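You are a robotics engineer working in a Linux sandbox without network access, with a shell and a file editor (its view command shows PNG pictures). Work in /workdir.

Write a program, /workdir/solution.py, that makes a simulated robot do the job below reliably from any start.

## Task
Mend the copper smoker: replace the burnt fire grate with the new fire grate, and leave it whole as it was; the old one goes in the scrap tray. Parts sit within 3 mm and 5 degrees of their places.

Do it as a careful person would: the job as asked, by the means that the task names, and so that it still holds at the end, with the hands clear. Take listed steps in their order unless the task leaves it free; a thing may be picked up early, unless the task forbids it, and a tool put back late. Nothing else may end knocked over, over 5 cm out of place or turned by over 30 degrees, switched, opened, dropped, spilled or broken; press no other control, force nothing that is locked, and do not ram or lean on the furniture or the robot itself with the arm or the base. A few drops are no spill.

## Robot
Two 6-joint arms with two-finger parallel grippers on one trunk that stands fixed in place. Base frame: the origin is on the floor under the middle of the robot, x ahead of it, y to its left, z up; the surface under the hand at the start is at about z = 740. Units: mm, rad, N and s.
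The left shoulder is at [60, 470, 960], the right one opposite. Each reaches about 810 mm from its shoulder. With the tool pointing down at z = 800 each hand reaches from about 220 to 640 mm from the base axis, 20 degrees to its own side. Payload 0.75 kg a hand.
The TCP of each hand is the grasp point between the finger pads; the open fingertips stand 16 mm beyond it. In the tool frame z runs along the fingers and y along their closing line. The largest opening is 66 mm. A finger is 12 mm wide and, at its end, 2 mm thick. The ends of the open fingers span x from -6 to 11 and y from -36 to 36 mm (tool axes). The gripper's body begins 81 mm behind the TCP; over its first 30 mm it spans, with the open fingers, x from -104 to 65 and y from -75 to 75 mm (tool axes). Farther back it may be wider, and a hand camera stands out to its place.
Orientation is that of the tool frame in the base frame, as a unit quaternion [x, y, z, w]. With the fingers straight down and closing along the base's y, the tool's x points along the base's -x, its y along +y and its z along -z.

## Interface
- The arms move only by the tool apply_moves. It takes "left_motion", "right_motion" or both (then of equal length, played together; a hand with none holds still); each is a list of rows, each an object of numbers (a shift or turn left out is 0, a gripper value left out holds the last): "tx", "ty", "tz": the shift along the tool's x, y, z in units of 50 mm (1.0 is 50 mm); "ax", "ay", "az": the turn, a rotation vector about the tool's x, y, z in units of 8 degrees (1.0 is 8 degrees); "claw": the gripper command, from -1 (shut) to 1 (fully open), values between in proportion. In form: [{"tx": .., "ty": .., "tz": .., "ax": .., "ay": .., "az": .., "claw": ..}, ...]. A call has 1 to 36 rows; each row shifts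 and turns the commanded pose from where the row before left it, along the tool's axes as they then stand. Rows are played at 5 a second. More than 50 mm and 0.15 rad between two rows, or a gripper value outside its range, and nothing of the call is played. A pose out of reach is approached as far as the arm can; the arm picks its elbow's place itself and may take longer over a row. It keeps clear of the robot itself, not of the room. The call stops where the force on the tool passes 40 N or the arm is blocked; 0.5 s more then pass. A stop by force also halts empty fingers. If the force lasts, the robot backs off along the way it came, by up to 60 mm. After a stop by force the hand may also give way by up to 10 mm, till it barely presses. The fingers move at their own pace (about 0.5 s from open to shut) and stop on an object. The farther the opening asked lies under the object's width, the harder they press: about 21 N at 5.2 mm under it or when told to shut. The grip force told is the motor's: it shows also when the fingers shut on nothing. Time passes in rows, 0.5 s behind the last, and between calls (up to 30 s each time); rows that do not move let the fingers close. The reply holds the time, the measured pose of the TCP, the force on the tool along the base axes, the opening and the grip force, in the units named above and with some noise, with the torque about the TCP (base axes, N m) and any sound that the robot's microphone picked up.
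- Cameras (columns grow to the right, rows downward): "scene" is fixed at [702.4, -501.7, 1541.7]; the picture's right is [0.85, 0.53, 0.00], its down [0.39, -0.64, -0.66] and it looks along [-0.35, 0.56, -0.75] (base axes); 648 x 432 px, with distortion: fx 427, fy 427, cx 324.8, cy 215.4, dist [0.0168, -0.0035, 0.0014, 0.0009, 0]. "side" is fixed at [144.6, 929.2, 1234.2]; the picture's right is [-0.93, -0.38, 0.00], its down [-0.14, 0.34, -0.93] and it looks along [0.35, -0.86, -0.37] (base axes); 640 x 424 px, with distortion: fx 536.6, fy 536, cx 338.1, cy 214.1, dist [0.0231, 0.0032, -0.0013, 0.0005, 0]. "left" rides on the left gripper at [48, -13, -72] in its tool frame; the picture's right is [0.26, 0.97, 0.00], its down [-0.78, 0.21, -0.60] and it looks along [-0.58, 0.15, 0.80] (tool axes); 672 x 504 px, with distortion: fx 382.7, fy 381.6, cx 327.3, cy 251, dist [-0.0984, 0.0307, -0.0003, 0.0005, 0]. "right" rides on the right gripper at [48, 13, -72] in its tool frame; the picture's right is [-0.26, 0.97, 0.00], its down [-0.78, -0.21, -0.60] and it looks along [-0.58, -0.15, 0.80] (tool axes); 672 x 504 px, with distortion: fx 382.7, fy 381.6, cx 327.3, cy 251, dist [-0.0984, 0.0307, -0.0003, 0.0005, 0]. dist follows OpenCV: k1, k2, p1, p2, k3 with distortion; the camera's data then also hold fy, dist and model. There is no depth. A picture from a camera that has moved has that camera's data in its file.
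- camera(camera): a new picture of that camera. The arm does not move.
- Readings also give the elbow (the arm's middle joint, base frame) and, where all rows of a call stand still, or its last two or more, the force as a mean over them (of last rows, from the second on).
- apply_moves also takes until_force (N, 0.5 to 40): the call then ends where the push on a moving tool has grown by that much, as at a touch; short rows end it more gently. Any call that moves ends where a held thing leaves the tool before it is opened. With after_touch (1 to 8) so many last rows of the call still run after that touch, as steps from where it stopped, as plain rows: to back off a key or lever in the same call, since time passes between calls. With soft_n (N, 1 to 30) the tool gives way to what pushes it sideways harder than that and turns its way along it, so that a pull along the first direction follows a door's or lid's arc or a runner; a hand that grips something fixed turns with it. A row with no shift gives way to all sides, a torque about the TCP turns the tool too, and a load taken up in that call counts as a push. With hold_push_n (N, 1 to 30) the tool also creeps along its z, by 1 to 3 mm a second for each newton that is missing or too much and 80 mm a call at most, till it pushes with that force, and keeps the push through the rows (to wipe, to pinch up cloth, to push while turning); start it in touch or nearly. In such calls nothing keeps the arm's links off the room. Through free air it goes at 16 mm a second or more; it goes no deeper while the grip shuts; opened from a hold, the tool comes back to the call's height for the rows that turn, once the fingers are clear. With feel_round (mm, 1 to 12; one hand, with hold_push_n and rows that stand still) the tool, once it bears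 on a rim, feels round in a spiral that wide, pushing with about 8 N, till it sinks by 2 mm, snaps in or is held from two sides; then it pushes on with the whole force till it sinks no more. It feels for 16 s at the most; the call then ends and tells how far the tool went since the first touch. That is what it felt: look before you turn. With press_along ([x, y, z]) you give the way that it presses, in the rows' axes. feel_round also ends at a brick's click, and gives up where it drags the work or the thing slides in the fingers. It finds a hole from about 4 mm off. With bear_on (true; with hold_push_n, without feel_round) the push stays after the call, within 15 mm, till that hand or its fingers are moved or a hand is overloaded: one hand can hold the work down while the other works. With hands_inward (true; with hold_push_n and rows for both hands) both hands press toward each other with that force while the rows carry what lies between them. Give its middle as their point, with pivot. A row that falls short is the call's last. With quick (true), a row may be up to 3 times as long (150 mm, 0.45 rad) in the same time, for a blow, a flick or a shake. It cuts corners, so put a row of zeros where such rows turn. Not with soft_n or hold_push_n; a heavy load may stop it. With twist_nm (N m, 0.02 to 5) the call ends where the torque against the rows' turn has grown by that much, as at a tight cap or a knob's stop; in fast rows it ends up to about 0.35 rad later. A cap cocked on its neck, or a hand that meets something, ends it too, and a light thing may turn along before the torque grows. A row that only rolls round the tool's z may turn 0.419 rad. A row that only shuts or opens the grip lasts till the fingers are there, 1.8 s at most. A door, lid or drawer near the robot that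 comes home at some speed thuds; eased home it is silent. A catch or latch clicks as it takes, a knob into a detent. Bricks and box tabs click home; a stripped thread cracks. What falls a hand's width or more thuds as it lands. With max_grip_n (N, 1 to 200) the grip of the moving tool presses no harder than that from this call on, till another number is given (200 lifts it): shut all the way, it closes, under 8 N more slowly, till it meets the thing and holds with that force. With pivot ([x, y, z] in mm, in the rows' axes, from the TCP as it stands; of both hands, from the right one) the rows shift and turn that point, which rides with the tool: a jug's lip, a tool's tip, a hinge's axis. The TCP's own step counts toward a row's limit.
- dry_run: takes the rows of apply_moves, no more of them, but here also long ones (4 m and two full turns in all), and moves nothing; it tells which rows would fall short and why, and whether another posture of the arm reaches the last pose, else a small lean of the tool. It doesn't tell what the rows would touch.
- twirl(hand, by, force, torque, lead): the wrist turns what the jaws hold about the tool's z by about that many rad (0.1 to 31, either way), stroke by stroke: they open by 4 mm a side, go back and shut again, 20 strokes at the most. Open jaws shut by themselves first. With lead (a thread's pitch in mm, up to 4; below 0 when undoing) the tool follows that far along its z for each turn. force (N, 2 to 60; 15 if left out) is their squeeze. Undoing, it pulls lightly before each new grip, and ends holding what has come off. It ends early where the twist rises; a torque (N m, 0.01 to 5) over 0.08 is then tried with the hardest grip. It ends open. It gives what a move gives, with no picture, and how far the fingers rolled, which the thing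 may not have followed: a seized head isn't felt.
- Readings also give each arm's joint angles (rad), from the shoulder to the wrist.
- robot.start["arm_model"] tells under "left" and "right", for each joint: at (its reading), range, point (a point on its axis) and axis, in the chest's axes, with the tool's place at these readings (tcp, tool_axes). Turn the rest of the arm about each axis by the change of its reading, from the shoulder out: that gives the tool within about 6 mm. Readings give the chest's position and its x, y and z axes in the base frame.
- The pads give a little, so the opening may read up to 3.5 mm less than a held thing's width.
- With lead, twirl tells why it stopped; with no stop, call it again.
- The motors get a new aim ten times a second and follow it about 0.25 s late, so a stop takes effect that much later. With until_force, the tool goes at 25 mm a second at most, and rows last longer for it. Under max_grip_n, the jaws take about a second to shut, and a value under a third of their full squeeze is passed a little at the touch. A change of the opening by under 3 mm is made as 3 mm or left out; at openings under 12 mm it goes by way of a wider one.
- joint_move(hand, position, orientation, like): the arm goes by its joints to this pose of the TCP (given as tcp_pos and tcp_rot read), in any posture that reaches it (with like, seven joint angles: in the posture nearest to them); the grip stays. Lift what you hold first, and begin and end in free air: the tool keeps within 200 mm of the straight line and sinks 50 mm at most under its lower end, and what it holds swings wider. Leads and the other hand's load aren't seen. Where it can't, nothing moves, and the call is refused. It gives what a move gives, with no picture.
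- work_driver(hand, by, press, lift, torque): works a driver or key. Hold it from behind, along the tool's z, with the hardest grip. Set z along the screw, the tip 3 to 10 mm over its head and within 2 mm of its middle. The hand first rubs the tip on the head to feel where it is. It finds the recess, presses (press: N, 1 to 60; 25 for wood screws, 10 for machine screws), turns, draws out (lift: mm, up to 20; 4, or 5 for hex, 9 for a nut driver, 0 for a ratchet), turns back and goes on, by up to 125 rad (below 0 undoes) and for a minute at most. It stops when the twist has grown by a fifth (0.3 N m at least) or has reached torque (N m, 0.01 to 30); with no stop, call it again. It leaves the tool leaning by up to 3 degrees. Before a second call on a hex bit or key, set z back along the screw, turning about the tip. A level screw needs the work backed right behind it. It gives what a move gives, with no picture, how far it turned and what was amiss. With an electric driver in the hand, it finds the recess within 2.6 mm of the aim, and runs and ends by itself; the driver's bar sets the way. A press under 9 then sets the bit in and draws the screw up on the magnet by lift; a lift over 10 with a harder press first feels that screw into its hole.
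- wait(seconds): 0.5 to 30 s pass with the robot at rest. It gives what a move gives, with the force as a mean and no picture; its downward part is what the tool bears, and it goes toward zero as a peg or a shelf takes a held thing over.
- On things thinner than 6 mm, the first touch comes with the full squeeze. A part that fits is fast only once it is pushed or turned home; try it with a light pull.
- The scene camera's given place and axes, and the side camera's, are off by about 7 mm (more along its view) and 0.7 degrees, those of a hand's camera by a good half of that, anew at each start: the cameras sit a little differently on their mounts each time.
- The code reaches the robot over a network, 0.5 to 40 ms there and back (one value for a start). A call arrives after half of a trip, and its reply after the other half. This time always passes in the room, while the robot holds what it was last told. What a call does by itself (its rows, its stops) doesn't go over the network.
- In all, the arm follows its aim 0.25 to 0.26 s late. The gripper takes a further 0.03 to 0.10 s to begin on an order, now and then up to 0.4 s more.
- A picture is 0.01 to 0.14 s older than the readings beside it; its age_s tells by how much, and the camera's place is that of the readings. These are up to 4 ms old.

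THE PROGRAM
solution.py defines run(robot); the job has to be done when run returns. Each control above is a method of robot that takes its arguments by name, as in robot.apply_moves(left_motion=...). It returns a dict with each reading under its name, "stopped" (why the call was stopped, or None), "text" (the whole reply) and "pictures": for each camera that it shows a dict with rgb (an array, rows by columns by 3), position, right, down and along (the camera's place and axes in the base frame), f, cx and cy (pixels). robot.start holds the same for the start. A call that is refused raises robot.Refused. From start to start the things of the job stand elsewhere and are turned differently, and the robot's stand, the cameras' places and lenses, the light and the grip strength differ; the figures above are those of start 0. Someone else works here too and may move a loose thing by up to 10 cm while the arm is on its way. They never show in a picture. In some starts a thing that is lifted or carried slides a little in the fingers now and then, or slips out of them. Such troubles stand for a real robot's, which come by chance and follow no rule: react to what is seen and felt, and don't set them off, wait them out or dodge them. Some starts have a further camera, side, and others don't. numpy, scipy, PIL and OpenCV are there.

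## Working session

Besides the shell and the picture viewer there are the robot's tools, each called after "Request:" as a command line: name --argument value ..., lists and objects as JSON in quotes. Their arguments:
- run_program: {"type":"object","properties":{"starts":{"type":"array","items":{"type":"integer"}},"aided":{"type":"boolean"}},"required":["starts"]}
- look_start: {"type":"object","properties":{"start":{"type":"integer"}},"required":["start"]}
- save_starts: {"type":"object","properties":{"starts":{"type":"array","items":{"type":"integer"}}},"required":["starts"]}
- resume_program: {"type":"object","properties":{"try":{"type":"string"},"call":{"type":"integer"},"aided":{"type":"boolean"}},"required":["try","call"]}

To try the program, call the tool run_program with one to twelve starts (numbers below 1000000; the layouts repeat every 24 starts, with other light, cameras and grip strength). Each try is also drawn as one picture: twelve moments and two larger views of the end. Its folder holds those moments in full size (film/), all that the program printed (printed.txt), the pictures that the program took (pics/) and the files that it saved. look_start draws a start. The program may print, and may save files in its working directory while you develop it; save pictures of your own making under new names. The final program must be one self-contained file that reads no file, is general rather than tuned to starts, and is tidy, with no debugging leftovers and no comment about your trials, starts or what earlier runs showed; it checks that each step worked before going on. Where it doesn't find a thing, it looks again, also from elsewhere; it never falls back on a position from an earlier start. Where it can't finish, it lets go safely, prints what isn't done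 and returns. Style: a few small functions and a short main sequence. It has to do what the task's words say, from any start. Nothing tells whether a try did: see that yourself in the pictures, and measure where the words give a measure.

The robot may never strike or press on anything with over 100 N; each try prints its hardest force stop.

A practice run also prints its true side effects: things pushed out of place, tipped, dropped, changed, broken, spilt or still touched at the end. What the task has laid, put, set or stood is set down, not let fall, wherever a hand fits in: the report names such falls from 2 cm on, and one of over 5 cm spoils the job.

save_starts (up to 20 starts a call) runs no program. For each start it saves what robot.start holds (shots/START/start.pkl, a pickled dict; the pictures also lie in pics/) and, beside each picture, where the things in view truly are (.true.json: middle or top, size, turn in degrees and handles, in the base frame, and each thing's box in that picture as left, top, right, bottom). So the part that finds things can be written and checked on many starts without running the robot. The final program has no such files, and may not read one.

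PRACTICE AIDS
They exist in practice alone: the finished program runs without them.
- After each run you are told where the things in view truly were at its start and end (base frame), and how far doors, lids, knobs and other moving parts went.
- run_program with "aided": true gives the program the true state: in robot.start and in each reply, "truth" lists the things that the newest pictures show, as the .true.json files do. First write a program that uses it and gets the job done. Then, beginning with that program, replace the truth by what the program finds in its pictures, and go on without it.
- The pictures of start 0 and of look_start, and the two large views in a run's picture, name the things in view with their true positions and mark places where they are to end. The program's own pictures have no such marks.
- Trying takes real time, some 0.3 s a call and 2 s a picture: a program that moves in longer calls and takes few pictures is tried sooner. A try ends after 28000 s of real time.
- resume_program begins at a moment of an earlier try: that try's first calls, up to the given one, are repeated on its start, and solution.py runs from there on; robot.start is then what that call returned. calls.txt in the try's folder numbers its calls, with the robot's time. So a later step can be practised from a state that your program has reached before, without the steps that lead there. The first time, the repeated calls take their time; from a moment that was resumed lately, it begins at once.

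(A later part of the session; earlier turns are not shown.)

```bash
cd /workdir && python3 dev/build.py && wc final.py && sed -n 1,520p final.py
```

```text
1760 lines 89841 bytes; longest 150
 1759 11469 89841 final.py
"""Mends the copper smoker: takes it apart, swaps its fire grate and puts it together again.

Both hands first look over the table; the pictures calibrate the arms and show where things are.
Then one part after the other is found again, gripped, carried, set down and checked by a new picture.
The next move always follows from where the parts are seen to be, so mishaps are made good on the way.
"""
import re
from collections import Counter, namedtuple
from copy import copy
from functools import lru_cache, partial
from itertools import combinations, compress, islice, product, takewhile

import cv2
import numpy as np
from scipy.sparse import coo_matrix
from scipy.sparse.csgraph import connected_components
from scipy.spatial.transform import Rotation

TABLE = 740.0
UP = np.array([0.0, 0.0, 1.0])
JOINTS = [0, 1, 3, 4, 5, 6]


# ---------------------------------------------------------------- geometry

def turn(vector):
    return Rotation.from_rotvec(vector).as_matrix()


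def turn_of(matrix):
    return Rotation.from_matrix(matrix).as_rotvec()


def unit(v):
    return v / (np.linalg.norm(v, axis=-1, keepdims=True) + 1e-12)


def level(a, b):
    """The level distance between points."""
    return np.linalg.norm(np.asarray(a)[..., :2] - np.asarray(b)[..., :2], axis=-1)


def frame(position, axes=np.eye(3)):
    """A 4x4 pose; the axes are made exactly orthonormal."""
    u, _, v = np.linalg.svd(np.asarray(axes, float))
    pose = np.eye(4)
    pose[:3, :3], pose[:3, 3] = u @ v, position
    return pose


def carry(pose, points):
    return np.asarray(points, float) @ pose[:3, :3].T + pose[:3, 3]


def shifted(pose, shift):
    return frame(pose[:3, 3] + shift, pose[:3, :3])


def nudged(pose, step):
    """The pose shifted by step[:3] and turned about its own origin by step[3:], in base axes."""
    return frame(pose[:3, 3] + step[:3], turn(step[3:]) @ pose[:3, :3])


def gap(a, b):
    """The step that takes pose b to pose a."""
    return np.r_[a[:3, 3] - b[:3, 3], turn_of(a[:3, :3] @ b[:3, :3].T)]


def heading_of(pose):
    return np.arctan2(pose[1, 0], pose[0, 0])


def hand_axes(heading, lean=0.0):
    """Tool axes: fingers down, leaning toward the heading, and closing level across it."""
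    return turn(UP * heading) @ turn([0, -lean, 0]) @ np.diag([-1.0, 1.0, -1.0])


class Chain:
    """The nominal kinematics of one arm."""

    def __init__(self, model, chest):
        self.at = np.array(model["at"])[JOINTS]
        self.range = np.array(model["range"])[JOINTS]
        self.points = carry(chest, np.array(model["point"])[JOINTS])
        self.axes = unit(np.array(model["axis"])[JOINTS]) @ chest[:3, :3].T
        self.tool = chest @ frame(model["tcp"], np.transpose(model["tool_axes"]))
        self.shoulder = self.points[1]

    def forward(self, q):
        """The tool's pose and its Jacobian at these joint angles."""
        pose, points, axes = np.eye(4), [], []
        for point, axis, spin in zip(self.points, self.axes, turn(self.axes * (q - self.at)[:, None])):
            points.append(carry(pose, point))
            axes.append(pose[:3, :3] @ axis)
            link = np.eye(4)
            link[:3, :3], link[:3, 3] = spin, point - spin @ point
            pose = pose @ link
        pose = pose @ self.tool
        return pose, np.c_[np.cross(axes, pose[:3, 3] - np.array(points)), axes].T

    def inverse(self, pose, q):
        """The joint angles near q that give this pose, or None."""
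        for _ in range(40):
            now, jacobian = self.forward(q)
            miss = gap(pose, now)
            if np.abs(miss[:3]).max() < 0.01 and np.abs(miss[3:]).max() < 1e-4:
                return q
            step = np.linalg.lstsq(jacobian, miss, rcond=None)[0]
            q = q + step * min(1, 0.4 / np.abs(step).max())
        return None


# ---------------------------------------------------------------- pictures

def camera_pose(picture):
    return frame(picture["position"], np.transpose([picture["right"], picture["down"], picture["along"]]))


def sample(image, pixels):
    """The image's values at these pixels; zero outside it."""
    flat = np.zeros((-(-pixels[..., 0].size // 1024) * 1024, 2), np.float32)
    flat[:pixels[..., 0].size] = pixels.reshape(-1, 2)
    values = cv2.remap(image, flat.reshape(-1, 1024, 2), None, cv2.INTER_LINEAR)
    return values.reshape((len(flat),) + image.shape[2:])[:pixels[..., 0].size].reshape(pixels.shape[:-1] + image.shape[2:])


class View:
    """A picture with its lens and the pose of its camera."""

    def __init__(self, picture, pose):
        self.rgb, self.pose = picture["rgb"], pose
        self.focal = np.array([picture["f"], picture.get("fy", picture["f"])])
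        self.middle = np.array([picture["cx"], picture["cy"]])
        self.dist = np.array(picture.get("dist", np.zeros(5)), float)
        self.free = np.ones(self.rgb.shape[:2], np.float32)

    @property
    def eye(self):
        return self.pose[:3, 3]

    def flat(self, pixels):
        """Pixels as undistorted directions (x, y, 1) in the camera's axes."""
        bent = (np.reshape(pixels, (-1, 1, 2)) - self.middle) / self.focal
        xy = cv2.undistortPointsIter(bent, np.eye(3), self.dist, None, None, (3, 20, 1e-8))
        return np.c_[xy[:, 0], np.ones(len(xy))]

    def pixels(self, points):
        local = (points - self.eye) @ self.pose[:3, :3]
        x, y = np.moveaxis(np.clip(local[..., :2] / np.maximum(local[..., 2:], 1e-3), -2, 2), -1, 0)
        k1, k2, p1, p2, k3 = self.dist
        r = x * x + y * y
        gain = 1 + r * (k1 + r * (k2 + r * k3))
        bent = [x * gain + 2 * p1 * x * y + p2 * (r + 2 * x * x), y * gain + 2 * p2 * x * y + p1 * (r + 2 * y * y)]
        return np.stack(bent, -1) * self.focal + self.middle

    def outline(self, points, tangents):
        """Pixels of points on an edge, and the directions across the edge there."""
        pixels = self.pixels(points)
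        return pixels, unit(self.pixels(points + 0.1 * tangents) - pixels)[..., ::-1] * [-1, 1]

    @lru_cache(maxsize=14)
    def slopes(self, blur):
        """The gradients of the blurred picture's logarithm and of its redness, in thousandths."""
        colour = np.float32(self.rgb)
        soft = cv2.GaussianBlur(np.dstack([np.log(colour + 10), (colour[..., 0] - colour[..., 2]) / (0.7 * colour.mean())]), (0, 0), blur)
        return [np.int16(cv2.Sobel(soft, -1, *d, scale=blur * 300).round()) for d in ((1, 0), (0, 1))]

    def contrast(self, pixels, across, blur, copper):
        """How steeply the colour changes at these pixels in these directions; with `copper`, how steeply it turns redder."""
        gx, gy = (sample(g, pixels) for g in self.slopes(blur))
        slope = (gx * across[..., :1] + gy * across[..., 1:]) / 1000
        return np.maximum(slope[..., 3], 0) if copper else np.linalg.norm(slope[..., :3], axis=-1)

    def evidence(self, points, tangents, blur, copper=False):
        """From 0 to 1: how well the picture shows an edge at each of these points."""
        pixels, across = self.outline(points, tangents)
        sharp = self.contrast(pixels, across, blur, copper) - 1.5 * self.contrast(pixels, across[..., ::-1] * [-1, 1], blur, copper)
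        free = sample(self.free, pixels)
        return np.clip(sharp / 0.15, 0, 1) * free, free

    def edges(self, points, tangents, reach, copper):
        """For each point: the pixel of the best edge within reach, the direction across it and a weight."""
        pixels, across = self.outline(points, tangents)
        steps = np.arange(-reach, reach + 0.1, 0.5)
        line = pixels[:, None] + steps[:, None] * across[:, None]
        power = self.contrast(line, across[:, None], 1.0, copper)
        peak = (power[:, 1:-1] >= power[:, :-2]) & (power[:, 1:-1] > power[:, 2:])
        merit = np.sqrt(power[:, 1:-1]) * peak * np.exp(-(steps[1:-1] / reach) ** 2)
        n, k = np.arange(len(pixels)), merit.argmax(1) + 1
        before, top, after = power[n, k - 1], power[n, k], power[n, k + 1]
        shift = steps[k] + np.clip(0.25 * (before - after) / (before - 2 * top + after - 1e-9), -0.25, 0.25)
        aligned = top > 1.5 * self.contrast(line[n, k], across[:, ::-1] * [-1, 1], 1.0, copper)
        weight = np.clip(top / 0.08 - 0.4, 0, 1) * peak[n, k - 1] * aligned * (sample(self.free, line).min(1) > 0.9)
        return pixels + shift[:, None] * across, across, weight


def fit_edges(views, edges_of, state, spread, reaches, copper=False):
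    """Bends `state` till the edges that edges_of(view, state) predicts lie on those of the pictures.

    edges_of gives points and tangents in the thing's own axes, and a function from a state to the thing's pose.
    Returns the state and the share of the visible edge points that were met."""
    start, state = np.array(state, float), np.array(state, float)
    for reach in reaches:
        misses, slopes, weights, visible, due = [], [], [], 0, 30
        for view in views:
            points, tangents, pose_of = edges_of(view, state)
            if not len(points):
                continue
            pose = pose_of(state)
            found, across, weight = view.edges(carry(pose, points), tangents @ pose[:3, :3].T, reach, copper)
            here = view.pixels(carry(pose, points))
            visible, due = visible + (sample(view.free, here) > 0.9).sum(), max(due, 0.5 * len(points))
            misses.append(((found - here) * across).sum(1))
            slopes.append(np.transpose([((view.pixels(carry(pose_of(state + d), points)) - here) * across).sum(1) / d.sum()
                                        for d in np.diag(np.multiply(spread, 1e-3))]))
            weights.append(weight)
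        if not misses:
            return state, 0.0
        miss, slope, weight = np.concatenate(misses), np.vstack(slopes), np.concatenate(weights)
        step = np.zeros_like(state)
        for scale in (reach, reach / 2, reach / 3, reach / 4):
            trust = weight / (1 + ((miss - slope @ step) / scale) ** 2) ** 2 * 0.5
            step = np.linalg.solve(slope.T @ (slope * trust[:, None]) + np.diag(np.power(spread, -2.0)),
                                   slope.T @ (miss * trust) + (start - state) / np.square(spread))
        state = state + step
    return state, (weight * (np.abs(miss - slope @ step) < 1.0)).sum() / max(visible, due)


def grid(*axes):
    return np.stack(np.meshgrid(*axes, indexing="ij"), -1).reshape(-1, len(axes))


def finger_edges():
    """Points and tangents along the outline of the open fingers, in the tool's axes."""
    lines = [((0.7, 33, 16), (7.5, 33, 16), 12), ((-1.7, 33.2, 13.5), (-16.5, 37.2, -29), 24), ((9.7, 36.6, 13), (15.3, 47.7, -14), 24)]
    points = np.vstack([np.linspace(a, b, n) for a, b, n in lines])
    tangents = np.vstack([np.tile(unit(np.subtract(b, a)), (n, 1)) for a, b, n in lines])
    return np.vstack([points, points * [1, -1, 1]]), np.vstack([tangents, tangents * [1, -1, 1]])


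def camera_seat(pictures, mount):
    """Where the hand's camera truly sits, from the open fingers in its pictures."""
    view = View({**pictures[0], "rgb": np.median([p["rgb"] for p in pictures], axis=0)}, mount)
    points, tangents = finger_edges()
    shifts = grid(np.arange(-12, 13, 1.5), np.arange(-12, 13, 1.5), np.arange(-14, 15, 2.0))
    shift = shifts[view.evidence(points + shifts[:, None], tangents, 3.0)[0].sum(1).argmax()]
    state, _ = fit_edges([view], lambda v, s: (points, tangents, lambda s: nudged(np.eye(4), s)),
                         np.r_[shift, 0, 0, 0], [5, 5, 5, 0.003, 0.003, 0.003], (8, 5, 3, 2))
    return np.linalg.inv(nudged(np.eye(4), state)) @ mount


def finger_shadow(view, tool, width):
    """Marks the part of a hand camera's picture that the fingers hide."""
    shape = np.array([(-2, -1, 17.5), (10.5, -1, 17.5), (10.5, 3.5, 17.5), (-2, 3.5, 17.5), (-26, 4, -52), (25, -1, -52),
                      (22, 22, -28), (-18, 22, -28), (25, 45, -52), (-26, 45, -52)])
    ends = np.vstack([np.linspace(a, b, 9) for a in shape for b in shape])
    for side in (-1, 1):
        pixels = view.pixels(carry(tool, (ends + [0, width / 2, 0]) * [1, side, 1]))
        cv2.fillConvexPoly(view.free, cv2.convexHull(np.int32(pixels)), 0)


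# ---------------------------------------------------------------- calibration


class Build:
    """How an arm truly is: joint offsets, sag under its weight and the camera's seat."""
    SPREAD = np.r_[np.radians([1, 1.5, 1.5, 3, 3, 3]), [0.3] * 3, np.radians([0.3] * 3), np.radians([1, 1]), 2]

    def __init__(self, chain, mount):
        self.chain, self.seat, self.error = chain, mount, np.zeros(len(self.SPREAD))

    def offsets(self, q, error):
        jacobian = self.chain.forward(q)[1]
        levers = jacobian[2, 1:3] / 500
        return error[:6] + np.r_[0, error[12:14] * levers, 0, 0, 0]

    def tool(self, q, error=None):
        error = self.error if error is None else error
        return shifted(self.chain.forward(q + self.offsets(q, error))[0], UP * error[14])

    def mount(self, error=None):
        return nudged(np.eye(4), (self.error if error is None else error)[6:12]) @ self.seat

    def camera(self, q, error=None):
        return self.tool(q, error) @ self.mount(error)

    def camera_slopes(self, q):
        here = self.camera(q)
        return np.transpose([gap(self.camera(q, self.error + d), here) / d.sum()
                             for d in np.diag(self.SPREAD * 1e-3)])


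def features(view):
    """SIFT features, as directions and codes; faint ones, as on the table, are brought out first."""
    grey = np.log(cv2.GaussianBlur(cv2.cvtColor(view.rgb, cv2.COLOR_RGB2GRAY).astype(np.float32), (0, 0), 0.7) + 10)
    detail = grey - cv2.GaussianBlur(grey, (0, 0), 12)
    image = np.uint8(np.clip(128 + 100 * detail / (cv2.GaussianBlur(detail ** 2, (0, 0), 14) + 4e-4) ** 0.35, 0, 255))
    keys, codes = cv2.SIFT_create(2000, contrastThreshold=0.015, edgeThreshold=12).detectAndCompute(image, np.uint8(view.free))
    return view.flat(np.array([k.pt for k in keys]) - 0.25), np.sqrt(codes / codes.sum(1, keepdims=True))


def matches(a, b, slack):
    """Index pairs of the features that two views share, at most `slack` pixels from where the poses allow."""
    rays_a, rays_b = (np.float32(unit(v.spots @ v.pose[:3, :3].T)) for v in (a, b))
    likeness = a.codes @ b.codes.T * (np.abs(np.float32(unit(np.cross(rays_a, b.eye - a.eye))) @ rays_b.T) < slack / 380)
    best = likeness.argmax(1)
    second, first = np.sqrt(np.maximum(2 - 2 * np.partition(likeness, -2, axis=1)[:, -2:], 0)).T
    i = np.flatnonzero((first < np.minimum(0.75 * second, 0.42)) & (likeness.argmax(0)[best] == np.arange(len(best))))
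    if slack > 5 and len(i) >= 10:
        keep = cv2.findEssentialMat(a.spots[i, :2], b.spots[best[i], :2], np.eye(3), cv2.USAC_FAST, 0.999, 0.002)[1]
        i = i[:0] if keep is None else i[keep[:, 0] > 0]
    return [(k, best[k]) for k in i] if len(i) >= 10 else []


def landmarks(views, own, cross):
    """Points seen in several views: their places, and for each sighting the view, point and direction.

    `own` is the slack between views of one arm, `cross` that between the arms."""
    first = np.cumsum([0] + [len(v.spots) for v in views])
    links = np.array([(first[i] + m, first[j] + n) for (i, a), (j, b) in combinations(enumerate(views), 2)
                      if a.build is b.build or cross for m, n in matches(a, b, own if a.build is b.build else cross)])
    label = connected_components(coo_matrix((np.ones(len(links)), links.T), (first[-1],) * 2), directed=False)[1]
    seen_by = np.repeat(np.arange(len(views)), np.diff(first))
    spots = np.vstack([v.spots for v in views])
    poses = np.array([v.pose for v in views])
    rays = unit(np.einsum("nij,nj->ni", poses[seen_by, :3, :3], spots))
    places, sightings = [], []
    for track in np.flatnonzero(np.bincount(label) >= 3):
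        k = np.flatnonzero(label == track)
        k = k[np.unique(seen_by[k], return_index=True)[1]]
        eyes = poses[seen_by[k], :3, 3]
        across = np.eye(3) - rays[k, :, None] * rays[k, None, :]
        if len(k) < 3 or np.linalg.eigvalsh(across.mean(0))[0] < 0.003:
            continue
        place = np.linalg.solve(across.sum(0), np.einsum("nij,nj->i", across, eyes))
        slack = own if len({views[n].build for n in seen_by[k]}) == 1 else cross
        if place[2] > TABLE - 80 and np.linalg.norm(unit(place - eyes) - rays[k], axis=1).max() < slack / 380:
            sightings += [(seen_by[n], len(places), *spots[n, :2]) for n in k]
            places.append(place)
    sightings = np.array(sightings)
    return np.array(places), sightings[:, 0].astype(int), sightings[:, 1].astype(int), sightings[:, 2:]


def on_table(places):
    """Which landmarks lie in the widest level plane near the table's height."""
    near = np.abs(places[:, 2] - TABLE) < 20
    area = near / (np.linalg.norm(places[:, None] - places, axis=2) < 40).sum(1)
    a, b, c = places[np.random.default_rng(0).choice(len(places), (3, 3000), p=area / area.sum())]
    normals = unit(np.cross(b - a, c - a))
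    inside = np.abs(normals @ places.T - (normals * a).sum(1)[:, None]) < 1.5
    return inside[np.argmax(inside @ area * (np.abs(normals[:, 2]) > 0.9995))] & near


def adjust(views, builds, own, cross):
    """Bundle adjustment of the arms' errors on the landmarks, which it returns."""
    places, by, of, seen = landmarks(views, own, cross)
    n, size = len(views), len(Build.SPREAD)
    play = np.zeros((n, 6))
    spread = np.r_[np.tile(Build.SPREAD, len(builds)), np.tile([0.4] * 3 + [0.001] * 3, n)]
    flush = np.zeros(len(places), bool)
    for sweep in range(24):
        if sweep in (0, 3, 8):
            chain = np.zeros((6 * n, len(spread)))
            chain[:, size * len(builds):] = np.eye(6 * n)
            for i, view in enumerate(views):
                k = builds.index(view.build) * size
                chain[6 * i:6 * i + 6, k:k + size] = view.build.camera_slopes(view.q)
        if sweep in (12, 16, 20):
            flush = on_table(places)
        poses = np.array([nudged(v.build.camera(v.q), p) for v, p in zip(views, play)])
        reach, axes = places[of] - poses[by, :3, 3], poses[by, :3, :3]
        local = np.einsum("ni,nij->nj", reach, axes)
        miss = (local[:, :2] / local[:, 2:] - seen) * 380
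        weight = 1 / np.sqrt(1 + (miss ** 2).sum(1) / max(0.4, min(max(own, cross) / 2, 15) * 0.75 ** sweep) ** 2) / 0.4
        slope = np.concatenate([np.tile(np.eye(2), (len(of), 1, 1)), -local[:, :2, None] / local[:, 2:, None]], 2)
        d_place = slope @ axes.transpose(0, 2, 1) * (380 * weight / local[:, 2])[:, None, None]
        d_pose = np.zeros((len(of), 2, n, 6))
        d_pose[np.arange(len(of)), :, by] = np.concatenate([-d_place, np.cross(d_place, reach[:, None])], 2)
        d_pose, error = d_pose.reshape(len(of), 2, -1), miss * weight[:, None]
        alone, mixed, pull = np.tile(np.eye(3) * 1e-5, (len(places), 1, 1)), np.zeros((len(places), 3, 6 * n)), np.zeros_like(places)
        np.add.at(alone, of, d_place.transpose(0, 2, 1) @ d_place)
        np.add.at(mixed, of, d_place.transpose(0, 2, 1) @ d_pose)
        np.add.at(pull, of, np.einsum("nij,ni->nj", d_place, error))
        alone[flush, 2, 2] += 2
        pull[flush, 2] += 2 * (places[flush, 2] - TABLE)
        follow, drift = np.linalg.solve(alone, mixed), np.linalg.solve(alone, pull[..., None])[..., 0]
        d_pose, mixed = d_pose.reshape(-1, 6 * n), mixed.reshape(-1, 6 * n)
        stiffness = d_pose.T @ d_pose - mixed.T @ follow.reshape(-1, 6 * n)
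        force = d_pose.T @ error.ravel() - mixed.T @ drift.ravel()
        state = np.r_[np.concatenate([b.error for b in builds]), play.ravel()]
        step = -np.linalg.solve(chain.T @ stiffness @ chain + np.diag(spread ** -2.0), chain.T @ force + state / spread ** 2)
        for k, build in enumerate(builds):
            build.error = build.error + step[k * size:(k + 1) * size]
        play += step[size * len(builds):].reshape(n, 6)
        places -= drift + follow @ (chain @ step)
    for view, p in zip(views, play):
        view.pose = nudged(view.build.camera(view.q), p)
    return places


def calibrate(views, builds):
    """Learns the arms' errors from their views: each arm by itself, then both together. Returns the landmarks."""
    for view in views:
        view.spots, view.codes = features(view)
    for own, cross in ((60, 0), (2.5, 35), (2, 2.5)):
        places = adjust(views, builds, own, cross)
    return places


# ---------------------------------------------------------------- arms

STRETCHED = 0.42
WRIST = (0, 0, -200)
STIFFNESS = np.array([50, 130, 200, 10, 40, 10]) * 1000.0


class Trouble(Exception):
    """A step that did not work."""


class Impasse(Trouble):
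    """A step that there seems to be no way to do."""


def between(a, b, share):
    return nudged(a, gap(b, a) * share)


def eased(*steps):
    """Shares of a way, for rows that begin and end gently and are at most one of these steps long."""
    count = int(max(steps) * 1.3) + 1
    even = np.arange(1, count + 1) / count
    return even - 0.3 * np.sin(2 * np.pi * even) / (2 * np.pi)


class Friction:
    """How far each joint trails its aim when it runs either way; learnt as the arm moves."""

    def __init__(self):
        self.state = np.radians([[0, 0.22], [-1.0, 0.9], [-0.22, 0.4], [0, 0.18], [0, 0.35], [0, 0.25]])
        self.cover = np.array([np.diag(np.square([w, w]) * 0.2) for w in self.state[:, 1]])

    @property
    def band(self):
        return self.state[:, 0] + np.array([[-1], [1]]) * self.state[:, 1]

    def learn(self, lag, way, travel):
        for j, (_, width) in enumerate(self.state):
            self.cover[j] += np.diag([0.06, 0.02]) * width ** 2 * (0.1 + travel)
            if way[j]:
                row = np.array([1, way[j]])
                gain = self.cover[j] @ row / (row @ self.cover[j] @ row + 0.0015 ** 2)
                self.state[j] += gain * np.clip(lag[j] - row @ self.state[j], -0.01, 0.01)
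                self.cover[j] -= np.outer(gain, row @ self.cover[j])
        self.state[:, 1] = np.maximum(self.state[:, 1], 0.001)


class Ear:
    """Follows the catch of the smoker's top by its sounds: it pops when it opens and snaps when it takes."""
    latched = True

    def hear(self, reply):
        for sound in re.findall("pop|snap|click", str(reply.get("heard"))):
            self.latched = sound != "pop"
        return reply


class Arm:
    """One arm, moved in true coordinates. It tracks the joint angles last commanded, `aim`.

    `load` is the thing that it carries with the grip `pinch`, and `hold` that thing's pose in the tool's axes."""
    load, pinch, hold = None, None, None

    def __init__(self, robot, side, ear):
        self.robot, self.side, self.ear, self.sign = robot, side, ear, 1 if side == "left" else -1
        start = robot.start
        self.chain = Chain(start["arm_model"][side], frame(start["chest position"], np.transpose(start["chest axes"])))
        self.note(start)
        self.mount = np.linalg.inv(self.reading) @ camera_pose(start["pictures"][side])
        self.build, self.friction = Build(self.chain, self.mount), Friction()
        self.anchor()

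    def note(self, reply):
        self.reply = self.ear.hear(reply)
        q = np.array(reply[self.side + "_joint angles"])[JOINTS]
        self.reading = frame(reply[self.side + "_tcp_pos"], self.chain.forward(q)[0][:3, :3])
        exact = self.chain.inverse(self.reading, q)
        self.q = q if exact is None else exact
        self.width = reply[self.side + "_gripper_width"]
        self.force = np.array(reply[self.side + "_ft_force"])
        if self.load:
            self.load.pose = self.pose @ self.hold
            if self.width < 0.3 * self.pinch.width or "left the tool" in str(reply["stopped"]):
                lost, self.load, self.aim = self.load, None, self.q
                raise Trouble(f"the {lost.name} slipped out of the fingers")

    @property
    def pose(self):
        return self.build.tool(self.q)

    def anchor(self):
        """Commands a known pose, so that rows can be counted from it. Needs free air."""
        self.aim = self.q + self.friction.state[:, 0]
        pose = self.chain.forward(self.aim)[0]
        self.note(self.robot.joint_move(hand=self.side, position=pose[:3, 3].tolist(), like=np.insert(self.aim, 2, 0).tolist(),
                                        orientation=Rotation.from_matrix(pose[:3, :3]).as_quat().tolist()))

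    def joints_for(self, pose, near=None, bend=STRETCHED):
        """The readings at which the tool truly has this pose; None if it is out of reach."""
        if np.linalg.norm(carry(pose, WRIST) - self.chain.shoulder) > 620:
            return None
        q = self.q if near is None else near
        true = self.chain.inverse(shifted(pose, -UP * self.build.error[14]), q)
        if true is None:
            return None
        q = true - self.build.offsets(true, self.build.error)
        return q if self.allows(q, bend) else None

    def allows(self, q, bend):
        """Whether these joint angles keep off the joints' ends, and off a straight elbow or wrist."""
```

```bash
cd /workdir && cat /tmp/d1_0.txt /tmp/d1_1.txt | cut -c1-200; (./py dev/t_plan.py m1 0 1 2 3 4 5 6 7 8 9 10 11 > /tmp/p1.txt 2>&1 &) ; (./py dev/t_plan.py m2 12 13 14 15 16 17 18 19 20 21 22 23 > /tmp/p2.txt 2>&1 &); sed -n 520,960p final.py
```

```text
077_start101/stock2 (390, 645) lying [389. 643. 765.] ['0.16', '0.07', '0.07', '0.22', '0.22', '0.58'] 311s
077_start101/stock1 (224, 79) lying [222.  75. 764.] ['0.19', '0.16', '0.21', '0.24', '0.24', '0.70'] 232s
045_start57/stock1 (432, 642) lying [434. 640. 778.] ['0.30', '0.15', '0.21', '0.17', '0.26', '0.85'] 137s
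055_start40/stock1 (424, -265) lying [ 417. -268.  779.] ['0.10', '0.16', '0.16', '0.25', '0.25', '0.45'] 147s
076_start101/stock1 (224, 79) lying [222.  76. 764.] ['0.19', '0.16', '0.28', '0.23', '0.23', '0.70'] 168s
077_start101/stock3 (390, 645) lying [389. 643. 765.] ['0.17', '0.07', '0.06', '0.22', '0.23', '0.61'] 309s
075_start95/stock1 (350.7, -93.5) lying [351. -93. 764.] ['0.20', '0.15', '0.27', '0.29', '0.29', '0.46'] 206s
047_start61/stock1 (326, 695) lying [327. 696. 768.] ['0.20', '0.10', '0.16', '0.16', '0.66'] 168s
061_start62/stock1 (428, 251) lying [429. 251. 777.] ['0.30', '0.13', '0.20', '0.19', '0.22', '0.72'] 223s
        """Whether these joint angles keep off the joints' ends, and off a straight elbow or wrist."""
        return (np.abs(q - self.chain.range.mean(1)) < np.ptp(self.chain.range, axis=1) / 2 - 0.06).all() and q[2] > bend and q[4] > 0.15

    def posture(self, pose):
        """The same, in the arm's usual posture, however it stands now."""
        return self.joints_for(pose, np.array([-self.sign * self.bearing(pose[:3, 3]), 0.4, 1.4, 0, 1.2, 0]))

    def reaches(self, pose):
        return self.posture(pose) is not None

    def play(self, aims, claw=None, rest=1, **options):
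        """Sends joint aims as rows."""
        aims = list(aims) + [aims[-1]] * rest
        for first in range(0, len(aims), 36):
            poses = [self.chain.forward(q)[0] for q in [self.aim] + aims[first:first + 36]]
            steps = [np.linalg.inv(a) @ b for a, b in zip(poses, poses[1:])]
            rows = [dict(zip(("tx", "ty", "tz", "ax", "ay", "az"),
                             np.r_[s[:3, 3] / 50, np.degrees(turn_of(s[:3, :3])) / 8].round(6).tolist())) for s in steps]
            if claw is not None:
                rows[0]["claw"] = float(claw)
            self.note(self.robot.apply_moves(**{self.side + "_motion": rows}, **options))
            if self.reply["stopped"]:
                self.aim = self.q
                raise Trouble(f"the {self.side} arm was {self.reply['stopped'].split(';')[0]}")
            self.aim = aims[first:first + 36][-1]

    def line(self, poses, step):
        """Joint angles along straight lines through the poses; None if they leave the arm's reach."""
        path = [self.q]
        for a, b in zip([self.pose, *poses], poses):
            for share in eased(np.linalg.norm(gap(b, a)[:3]) / step, np.linalg.norm(gap(b, a)[3:]) / 0.08):
                path.append(self.joints_for(between(a, b, share), path[-1], min(0.3, self.q[2] - 0.05)))
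                if path[-1] is None:
                    return None
        return path[1:]

    def follow(self, path, free=True, **options):
        """Runs through these joint angles, with aims that lead by what friction holds back."""
        before, aims, lag, run = self.q, [], self.aim - self.q, np.zeros(6)
        for q, change in zip(path, np.diff([before, *path], axis=0)):
            lag = np.clip(lag + 10 * change, *self.friction.band)
            run = np.where(run * change > 0, run, 0) + change
            aims.append(q + lag)
        self.play(aims, **options)
        if free:
            self.friction.learn(self.aim - self.q, np.sign(run) * (np.abs(run) > 0.008), np.abs(self.q - before)[1:3].sum())

    def go(self, *poses, step=25, **options):
        path = self.line(poses, step)
        if path is None:
            raise Trouble(f"the {self.side} arm cannot reach {poses[-1][:3, 3].round()}")
        self.follow(path, **options)

    def settle(self, pose, point=(0, 0, 0), within=1.0, tries=4):
        """Creeps till a point that rides with the tool is where this pose puts it."""
        goal = self.joints_for(pose)
        for _ in range(tries):
            miss = carry(pose, point) - carry(self.pose, point)
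            if np.linalg.norm(miss * [1, 1, 0.5]) < within:
                break
            short, lag, band = goal - self.q, self.aim - self.q, self.friction.band
            edge = np.where(short > 0, np.maximum(band[1] - 0.001, lag), np.minimum(band[0] + 0.001, lag))
            self.play([np.where(np.abs(short) > 0.001, goal + edge, self.aim)])

    def strain(self, pose, force):
        """The aim that pulls up or presses down at this pose: as far past it as the soft joints give under that force."""
        q = self.joints_for(pose, bend=0.3)
        if q is None:
            raise Trouble(f"the {self.side} arm cannot reach {pose[:3, 3].round()}")
        give = self.chain.forward(q)[1][2] * force / STIFFNESS
        return q + np.where(give > 0, *self.friction.band[::-1]) + give

    def grip(self, width, then=(), **options):
        """Sets the fingers, and goes on to these aims without a pause."""
        self.play([self.aim, *then], claw=np.clip(width / 33 - 1, -1, 1), rest=3, **options)

    def look(self):
        picture = self.ear.hear(self.robot.camera(camera=self.side))["pictures"][self.side]
        return self.view_of(picture, self.q, self.width)

    def view_of(self, picture, near, width):
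        q = self.chain.inverse(camera_pose(picture) @ np.linalg.inv(self.mount), near)
        q = near if q is None else q
        view = View(picture, self.build.camera(q))
        view.build, view.q, view.tool = self.build, q, self.build.tool(q)
        finger_shadow(view, view.tool, width)
        return view

    def bearing(self, point):
        x, y = np.asarray(point)[:2] - self.chain.shoulder[:2]
        return np.arctan2(y, x)

    def around(self, reach, bearing, height, heading=0, lean=0, roll=0):
        """A pose given from the shoulder, in mm and degrees; bearing and heading count toward the other arm."""
        bearing, heading, lean, roll = np.radians([-self.sign * bearing, -self.sign * (bearing + heading), lean, self.sign * roll])
        place = self.chain.shoulder[:2] + reach * np.array([np.cos(bearing), np.sin(bearing)])
        return frame([*place, height], hand_axes(heading, lean) @ turn([roll, 0, 0]))

    @property
    def home(self):
        return self.around(300, 12, 1090)


SURVEY = [(290, -8, 1075, -15, -22, 0), (370, 4, 1060, 15, -2, 8), (330, 22, 1070, -35, -16, 0), (370, 30, 1050, 45, -14, 14),
          (320, 50, 1080, -30, -22, -10), (420, 55, 1045, -50, -6, 12), (400, 62, 1040, 5, -20, -14), (470, 45, 1060, 30, 0, 0),
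          (440, 35, 1050, -25, -8, 0), (300, 40, 1045, 15, -4, 10), (390, 22, 1090, 75, -8, -12), (310, 45, 1130, -5, -18, 0)]
RISES = (0, -12, 8)


def survey(arms, rise=0):
    """Looks over the table with both hands and learns from the pictures how the arms truly are."""
    views = []
    for arm, other in (arms, arms[::-1]):
        other.go(other.home)
        shots = []
        for place in SURVEY:
            arm.go(shifted(arm.around(*place), UP * rise), step=30, rest=2)
            shots.append((arm.robot.camera(camera=arm.side)["pictures"][arm.side], arm.q, arm.reading))
        mounts = np.array([np.linalg.inv(reading) @ camera_pose(picture) for picture, _, reading in shots]).mean(0)
        arm.mount = frame(mounts[:3, 3], mounts[:3, :3])
        arm.build.seat = camera_seat([picture for picture, _, _ in shots], arm.mount)
        views += [arm.view_of(picture, q, arm.width) for picture, q, _ in shots]
    return views, calibrate(views, [arm.build for arm in arms])


# ---------------------------------------------------------------- round parts

PAD = np.array([4.0, 0.0, 8.0])
FAINT, LIKELY, SURE, CERTAIN = 0.25, 0.3, 0.42, 0.55
Grip = namedtuple("Grip", "height aside opening width squeeze axes leeway", defaults=[np.eye(4), 3])


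class Thing:
    """Something round about its own z, which starts at its foot.

    `outline` runs round its wall as (radius, height); `rings` are the circles that show as edges.
    With `copper`, the picture is redder outside a ring, or inside if its radius is negative.
    `seat` is its foot's height over the smoker's; on the way there it meets something at each of its `gates`.
    Fallen over, it comes to rest with one of its `tilts`, in degrees. `grip` takes it by its head,
    and its `tails` take it elsewhere, each given in axes of its own. A `tube` is alike at both ends.
    `site` says how it was last seen to stand, and `perch` at what height if it is caught on something in the smoker."""

    def __init__(self, name, outline, rings, seat=0, gates=(), grip=None, tilts=(), tails=(), tube=False, copper=False):
        self.name, self.outline, self.rings = name, np.array(outline, float), np.array(rings, float)
        self.seat, self.gates, self.grip, self.tilts, self.tube, self.copper = seat, gates, grip, tilts, tube, copper
        self.radius, self.height = self.outline.max(0)
        self.tails = [grip._replace(axes=upended(self.height))] if tube else tails
        girths = [(self.outline[self.outline[:, 1] > z - 25, 0].max(), z) for z in np.linspace(0, self.height, 4)]
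        self.hull = np.array([(r * np.cos(angle), r * np.sin(angle), z) for r, z in girths for angle in np.arange(12) * np.pi / 6])
        self.pose, self.site, self.perch, self.tries = None, None, 0, 0

    @property
    def place(self):
        return self.pose[:3, 3]

    @property
    def middle(self):
        return carry(self.pose, UP * self.height / 2)

    def hides(self, points, eye):
        """Which of these points its wall hides from the eye; all in its own axes."""
        (r0, z0), (r1, z1) = self.outline[:-1].T, self.outline[1:].T
        z1 = np.where(z1 == z0, z0 - 0.05, z1)
        slope, ray = (r1 - r0) / (z1 - z0), eye - points
        wall, rise = r0 + slope * (points[:, 2:] - z0), slope * ray[:, 2:]
        a = (ray[:, :2] ** 2).sum(1, keepdims=True) - rise ** 2
        b = (ray[:, :2] * points[:, :2]).sum(1, keepdims=True) - rise * wall
        spare = b * b - a * ((points[:, :2] ** 2).sum(1, keepdims=True) - wall ** 2)
        t = (np.array([-1, 1])[:, None, None] * np.sqrt(np.abs(spare)) - b) / (a + 1e-12)
        along = (points[:, 2:] + t * ray[:, 2:] - z0) / (z1 - z0)
        far = t * np.linalg.norm(ray, axis=1, keepdims=True) > 1.0
        return ((spare > 0) & far & (t < 1) & (along >= 0) & (along <= 1)).any((0, 2))

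    def distance(self, points):
        """How far these points, in its own axes, lie outside it."""
        here, a, b = np.c_[level(points, [0, 0]), points[:, 2]][:, None], self.outline[:-1], self.outline[1:]
        along = np.clip(((here - a) * (b - a)).sum(2) / ((b - a) ** 2).sum(1), 0, 1)
        walls = (here[..., 1] > a[:, 1]) & (here[..., 1] < b[:, 1]) & (here[..., 0] < a[:, 0] + (b - a)[:, 0] * along)
        return np.linalg.norm(a + (b - a) * along[..., None] - here, axis=2).min(1) * np.where(walls.any(1), -1, 1)

    def edges(self, pose, eye, others=(), pitch=3.0):
        """Points and tangents, in its own axes, of the rings and side lines that the eye sees when it has this pose."""
        own = carry(np.linalg.inv(pose), eye)
        points, tangents, clear = [], [], []
        for r, z in self.rings:
            if abs(own[2] - z) < 0.3 * np.hypot(*own[:2]) and r < self.rings[self.rings[:, 1] == z, 0].max():
                continue
            angle = np.linspace(0, 2 * np.pi, int((abs(r) * 3 + 50) / pitch), endpoint=False)
            out = np.c_[np.cos(angle), np.sin(angle), 0 * angle]
            points.append(out * r + UP * z), tangents.append(np.cross(UP, out)), clear.append(0 * out)
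        for (r0, z0), (r1, z1) in zip(self.outline, self.outline[1:]):
            cosine = (r0 + (own[2] - z0) * (r1 - r0) / max(z1 - z0, 1e-6)) / np.hypot(*own[:2])
            if z1 - z0 > 8 and abs(cosine) < 1 and not self.copper:
                for angle in np.arctan2(own[1], own[0]) + np.arccos(cosine) * np.array([-1, 1]):
                    out = np.array([np.cos(angle), np.sin(angle), 0])
                    line = np.linspace(out * r0 + UP * z0, out * r1 + UP * z1, int((z1 - z0) / pitch / 1.5) + 3)[1:-1]
                    points.append(line), tangents.append(0 * line + unit(out * (r1 - r0) + UP * (z1 - z0))), clear.append(0 * line + out * 0.3)
        points, tangents = np.vstack(points), np.vstack(tangents)
        hidden = self.hides(points + np.vstack(clear), own)
        for other in others:
            riding = level(other.place, self.place) < 30
            into = np.linalg.inv(shifted(other.pose, (pose[:3, 3] - self.place) * [1, 1, 0] * riding))
            hidden |= other.hides(carry(into @ pose, points), carry(into, eye))
        return points[~hidden], tangents[~hidden]

    def fit(self, views, start, spread, others=(), pivot=0):
        """The pose near `start` that matches the pictures best, and the share of its edges that they show."""
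        def pose_of(state):
            return start @ tipped(state[:3], np.r_[state[3:], 0], pivot)

        state, share = fit_edges(views, lambda v, s: (*self.edges(pose_of(s), v.eye, others), pose_of), np.zeros(5), spread, (4, 3, 2), self.copper)
        return pose_of(state), share

    def best_fit(self, views, starts, *how):
        """The best fit from any of these poses, tried also a little nearer to the eye and farther from it."""
        found = best(self.fit(views, start, *how) for start in starts)
        ray = unit(carry(found[0], UP * self.height) - views[-1].eye)
        return best([found] + [self.fit(views, shifted(found[0], ray * d), *how) for d in (-2, 2) if not self.copper])

    def likeness(self, views, pose, shifts, step, others=()):
        """How well the pictures show it at each of these shifts from the pose, which lie `step` apart."""
        shown, seen, whole = np.zeros(len(shifts)), np.zeros(len(shifts)), 0
        tiles = np.unique(np.round(shifts / 70), axis=0, return_inverse=True)[1].ravel()
        probes = carry(pose, self.rings[:, 1:] * UP) + grid([-40, 0, 40], [-40, 0, 40], [0])[:, None]
        for view, tile in product(views, range(tiles.max() + 1)):
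            k = tiles == tile
            middle = shifts[k].mean(0)
            if sample(view.free, view.pixels(probes + middle)).any():
                points, tangents = self.edges(shifted(pose, middle), view.eye, others, 3 + step)
                if len(points):
                    points = carry(pose, points)
                    scale = view.focal[0] / np.linalg.norm(points + middle - view.eye, axis=1).mean()
                    blur = 1.5 ** np.clip(np.round(np.log(0.45 * step * scale) / np.log(1.5)), 0, 4)
                    evidence, free = view.evidence(points + shifts[k, None], tangents @ pose[:3, :3].T, blur, self.copper)
                    shown[k] += evidence.sum(1)
                    seen[k] += free.sum(1)
                    whole = max(whole, len(points))
        return shown / (seen + min(0.25 * seen.max(), 1.25 * whole) + 1)

    def search_near(self, views, pose, reach, others=()):
        """Looks for it within a few millimetres of this pose. Returns the best pose and its share."""
        near = grid(np.arange(-reach, reach + 0.1), np.arange(-reach, reach + 0.1), [0] if self.copper else [-2.5, 0, 2.5])
        starts = [np.zeros(3), *peaks(near, self.likeness(views, pose, near, 1, others), 1.5, 3)]
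        spread = [2, 2, 0.2 if self.copper else 1, 0.003, 0.003]
        return self.best_fit(views, [shifted(pose, start) for start in starts], spread, others)

    def search(self, views, pose, reach, others=()):
        """The same, within a wide `reach` (x, y) of this pose, wherever nothing else stands."""
        shifts = grid(np.arange(-reach[0], reach[0] + 1, 4), np.arange(-reach[1], reach[1] + 1, 4), [0])
        for other in others:
            if level(other.place, self.place) > 30:
                shifts = shifts[level(shifts + pose[:3, 3], other.place) > 45]
        starts = peaks(shifts, self.likeness(views, pose, shifts, 4, others), 12, 5)
        return best(self.search_near(views, shifted(pose, start), 6, others) for start in starts)

    def likeliest(self, views, poses, shifts, step, others=()):
        """These poses, each moved by the best of these shifts, in the order in which the pictures show them best."""
        scores = np.array([self.likeness(views, pose, shifts, step, others) for pose in poses])
        return [shifted(poses[k], shifts[scores[k].argmax()]) for k in np.argsort(-scores.max(1))]

    def search_in_hand(self, view, pose, others=()):
        """Its pose between the fingers, where it may have slid or swung from this one, and the share of its edges shown."""
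        shifts = grid(np.arange(-9, 9.1, 1.5), [0], np.arange(-21, 6.1, 1.5)) @ pose[:3, :3].T
        swung = [pose @ tipped(0, [0, swing, 0], self.grip.height) for swing in np.arange(-0.16, 0.161, 0.02)]
        how = [1.5, 1, 1.5, 0.015, 0.015], others, self.grip.height
        stayed, slid = self.fit([view], pose, *how), self.best_fit([view], self.likeliest([view], swung, shifts, 1.5, others)[:4], *how)
        return slid if slid[1] > max(stayed[1] + 0.08, SURE + 0.03) else stayed

    def lying(self, place, tilt, heading):
        """Its pose when it lies on the table with its middle over this place and its head that way."""
        axes = turn(UP * heading) @ turn([0, tilt, 0])
        depth = (self.outline @ [np.sin(tilt), -np.cos(tilt)]).max()
        return frame([*(place[:2] - axes[:2, 2] * self.height / 2), TABLE + depth], axes)

    def search_lying(self, views, pose, others=()):
        """Looks for it close to this lying pose, from which it may have rolled a little."""
        views = showing(views, carry(pose, UP * self.height / 2))[:7]
        for step in (3.5, 1.2):
            around = np.arange(-3, 4) * step
            turned = [pose @ tipped(0, pose[2, :3] * angle, self.height / 2) for angle in around / 50]
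            pose = self.likeliest(views, turned, grid(around, around, [0]), step, others)[0]
        return best(self.fit(views, shifted(pose, pose[:3, 1] * aside), [1, 2, 2, 0.03, 0.015], others, self.height / 2) for aside in range(-6, 7, 2))

    def search_fallen(self, views, places, others=()):
        """Looks for it lying in any way with its middle over one of these places."""
        shifts = np.insert(places, 2, 0, axis=1)
        for other in others:
            shifts = shifts[level(shifts, other.middle) > 45]
        poses = [self.lying(np.zeros(2), *np.radians(angles)) for angles in product(self.tilts, range(0, 360, 15))]
        scores = np.array([self.likeness(views, pose, shifts, 5.5) for pose in poses])
        starts = peaks(np.c_[shifts[:, :2], np.arange(len(shifts))], scores.max(0), 35, 16)
        return best(self.search_lying(views, shifted(poses[scores[:, k].argmax()], shifts[k]), others) for k in np.int32(starts)[:, 2])


def showing(views, point):
    """The views that show this point or its surroundings, the nearest first; all of them if none does."""
    around = point + grid([-35, 35], [-35, 35], [0])
    chosen = [view for view in views if sample(view.free, view.pixels(around)).mean() > 0.4]
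    return sorted(chosen or views, key=lambda view: np.linalg.norm(view.eye - point))


def peaks(shifts, scores, apart, count):
    """The best few shifts that lie well apart."""
    shifts, found = shifts[np.argsort(-scores)], []
    while len(shifts) and len(found) < count:
        found.append(shifts[0])
        shifts = shifts[level(shifts, shifts[0]) > apart]
    return found


def best(fits):
    return max(fits, key=lambda fit: fit[1])


def tipped(shift, tilt, pivot):
    """A shift, and a tilt about the point of z at this height."""
    return frame(shift + UP * pivot - turn(tilt) @ UP * pivot, turn(tilt))


def upended(height):
    return tipped(0, [np.pi, 0, 0], height / 2)


def make_things():
    """The smoker's body, the burnt grate, the new one, and what stands on a grate from the inside out."""
    by_stem = Grip(80, 0, 32, 5, 200, upended(140))
    by_disc = Grip(31, 0, 50, 2, 200, frame(UP * 18.5, [[0, 0, -1], [-1, 0, 0], [0, 1, 0]]), leeway=20)
    grate = ([(39.1, 17.5), (39.1, 19.5), (2.9, 19.5), (2.9, 120), (6.8, 124), (6.8, 135.6), (3.9, 140), (0, 140)],
             [(39.1, 19.5), (6.8, 124), (6.8, 135.6), (3.9, 140)],
             4, (120, 102.5), Grip(130, 0, 32, 12.5, 200), [105.5, 90], [by_stem, by_disc])
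    return [
        Thing("smoker's body", [(51, 0), (51, 4), (42.2, 4), (42.2, 93), (51, 93), (51, 95.7), (42.2, 95.7), (42.2, 103), (45.9, 103),
                                (45.9, 107.5), (42.2, 107.5), (42.2, 120), (40.3, 120), (40.3, 4), (0, 4)],
              [(40.3, 120), (-45.9, 107.5)], copper=True),
        Thing("burnt grate", *grate),
        Thing("new grate", *grate),
        Thing("liner", [(37.8, 0), (37.8, 108), (36.85, 112), (35.25, 112), (35.25, 0)],
              [(37.8, 0), (36.85, 112), (35.25, 112), (35.25, 0)], 24, (144, 120), Grip(106, 36.5, 20, 2, 15), [90], tube=True),
        Thing("fuel cartridge", [(27.8, 0), (28.2, 12), (28.2, 118), (28, 130), (9.65, 130), (9.65, 0)],
              [(27.8, 0)] + [(r, 130) for r in (28, 25.5, 23.85, 13.6, 11.9, 9.65)], 24, (144,), Grip(123, 0, 66, 53, 10), [90], tube=True),
        Thing("spark screen", [(31.9, 0), (31.9, 12), (6.9, 12), (6.9, 25.6), (5, 28), (0, 28)],
              [(31.9, 0), (31.9, 12), (6.9, 12), (6.9, 25.6), (5, 28)], 144, (154,), Grip(23, 0, 32, 12.5, 200)),
        Thing("funnel top", [(45.3, 0), (45.3, 50), (12.5, 89.6), (12.5, 114), (10.3, 114), (10.3, 89.6)],
              [(45.3, 0), (45.3, 50), (12.5, 89.6), (12.5, 114), (10.3, 114)],
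              108, (172, 120), Grip(102, 0, 46, 23.8, 200), [117, 90], [Grip(107, 44.5, 20, 1.5, 15, upended(114))])]


# ---------------------------------------------------------------- the table

CELL = 4
CELLS = np.stack(np.meshgrid(np.arange(100, 860, CELL), np.arange(-700, 800, CELL), indexing="ij"), -1)


def from_above(view, height):
    """The picture laid on the level plane at this height, and which of its cells it shows."""
    points = np.concatenate([CELLS, np.full(CELLS.shape[:2] + (1,), height)], -1)
    pixels, rays = view.pixels(points), unit(points - view.eye)
    seen = (sample(view.free, pixels) > 0.99) & (rays @ view.pose[:3, 2] > 0.6) & (rays[..., 2] < -0.45)
    return sample(cv2.GaussianBlur(view.rgb, (0, 0), 1.5), pixels), seen


def bare_table(views):
    """For each cell, how far it is to the nearest one that is not bare table."""
    votes, count = np.zeros(CELLS.shape[:2]), np.zeros(CELLS.shape[:2])
    for view in views:
        colour, seen = from_above(view, TABLE)
        shade = np.log(cv2.medianBlur(colour, 5) + 5.0)
        usual = shade[seen & (shade[..., 1] >= np.median(shade[seen][:, 1]))]
        shade -= np.median(usual, axis=0)
        votes += seen & (np.ptp(shade, axis=2) < 0.1) & (np.abs(shade[..., 1]) < 0.3)
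        count += seen
    return cv2.distanceTransform(np.uint8(votes > 0.3 * count), cv2.DIST_L2, 5) * CELL


def redness(view, cover=None):
    """For each cell: 1 where the picture shows the tray's red, -1 where it shows something else than that or the cover."""
    colour, seen = from_above(view, TABLE + 25)
    if cover:
        into, points = np.linalg.inv(cover.pose), np.insert(CELLS[seen], 2, TABLE + 25, axis=1)
        seen[seen] = ~cover.hides(carry(into, points + 30 * unit(points - view.eye)), carry(into, view.eye))
    fingers = np.median(view.rgb[view.free < 0.5], axis=0)
    red, green, blue = np.moveaxis(colour / (fingers + 0.1), -1, 0)
    return np.float32(seen * np.where((red > 1.28 * green) & (green - blue < 0.2 * (red - green)), 1, -1))


def pooled(votes):
    return np.sum(votes, axis=0) / np.maximum(np.abs(votes).sum(0), 1)


def changes(first, views):
    """For each cell: up to 1 where the views differ from the first ones taken from the same places, down to -1 where they agree."""
    votes = []
    for eye, before, seen_before in first:
        colour, seen = from_above(min(views, key=lambda view: np.linalg.norm(view.eye - eye)), TABLE + 15)
        change, seen = np.log((colour + 10.0) / (before + 10.0)), seen & seen_before
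        votes.append(seen * np.where(np.abs(change - np.median(change[seen], axis=0)).max(2) > 0.12, 1, -1))
    return pooled(votes)


def tray_share(votes, tray):
    """How red the cells are that a tray with this pose covers."""
    return votes[(np.abs((CELLS - tray[:2, 3]) @ tray[:2, :2]) < [95, 65]).all(-1)].mean()


def find_tray(votes):
    """The pose of the middle of the tray's floor, and how red the cells are that it covers."""
    square = np.stack(np.meshgrid(*[np.arange(-30, 31) * CELL] * 2, indexing="ij"), -1)
    best = (-np.inf,)
    for angle in np.radians(np.arange(0, 180, 5)):
        inside = np.float32((np.abs(square @ turn(UP * angle)[:2, :2]) < [95, 65]).all(-1))
        score = cv2.GaussianBlur(cv2.filter2D(votes, -1, inside / inside.sum()), (0, 0), 1)
        best = max(best, (score.max(), angle, *CELLS.reshape(-1, 2)[score.argmax()]))
    return frame([*best[2:], TABLE + 4], turn(UP * best[1])), best[0]


def find_bellows(views, foot):
    """The pose at the smoker's foot whose x points to the bellows, from the upper edges of their two boards."""
    edges = np.vstack([grid([x], np.linspace(-40, 40, 12), [z]) for x, z in ((56, 135), (62, 135), (112, 131), (118, 131))])
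    spins = turn(UP * np.radians(np.arange(0, 360, 2))[:, None])
    points = foot + edges @ spins.transpose(0, 2, 1)
    return frame(foot, spins[sum(view.evidence(points, spins[:, None, :, 1], 2.25)[0].sum(1) for view in views).argmax()])


# ---------------------------------------------------------------- planning

MIDDLE = np.array([460, 50, TABLE])
AIMS = [0, 0, 1, 3, 5, 0, 2, 4, 6]
MARGIN = 15
HOVER, STAND_OFF = 34, 90
BELLOWS = grid([72, 103], [-28, 0, 28], [134])
TRAY_RIM = np.vstack([grid(np.linspace(-93, 93, 10), [-63, 63], [31]), grid([-93, 93], np.linspace(-42, 42, 5), [31])])
HOUSING = np.vstack([grid(np.linspace(-104, 65, 6), np.linspace(-75, 75, 6), [-81]), grid([-104, -20, 65], [-40, 40], [-120]),
                     grid([-35, 35], [-35, 35], [-160, -200, -235])])
STAND = (130, 0, -120)
LOW, HIGH = 45, 165
TURNS = np.radians([0, 12, -12, 25, -25, 50, -50, 75, -75, 100, -100, 125, -125, 150, -150])
LEANS = np.radians([0, 6, 12, 18, 24, 30, 36, -12, 42, 48, -24, 54, 60, -36])

# Ways to carry a thing, the easiest first: how high the arm must be able to lift it where it takes it
# and where it puts it, how many of the leans it may use at the smoker and elsewhere, and in how many moves.
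Ease = namedtuple("Ease", "lifts smoker_leans leans moves")
```

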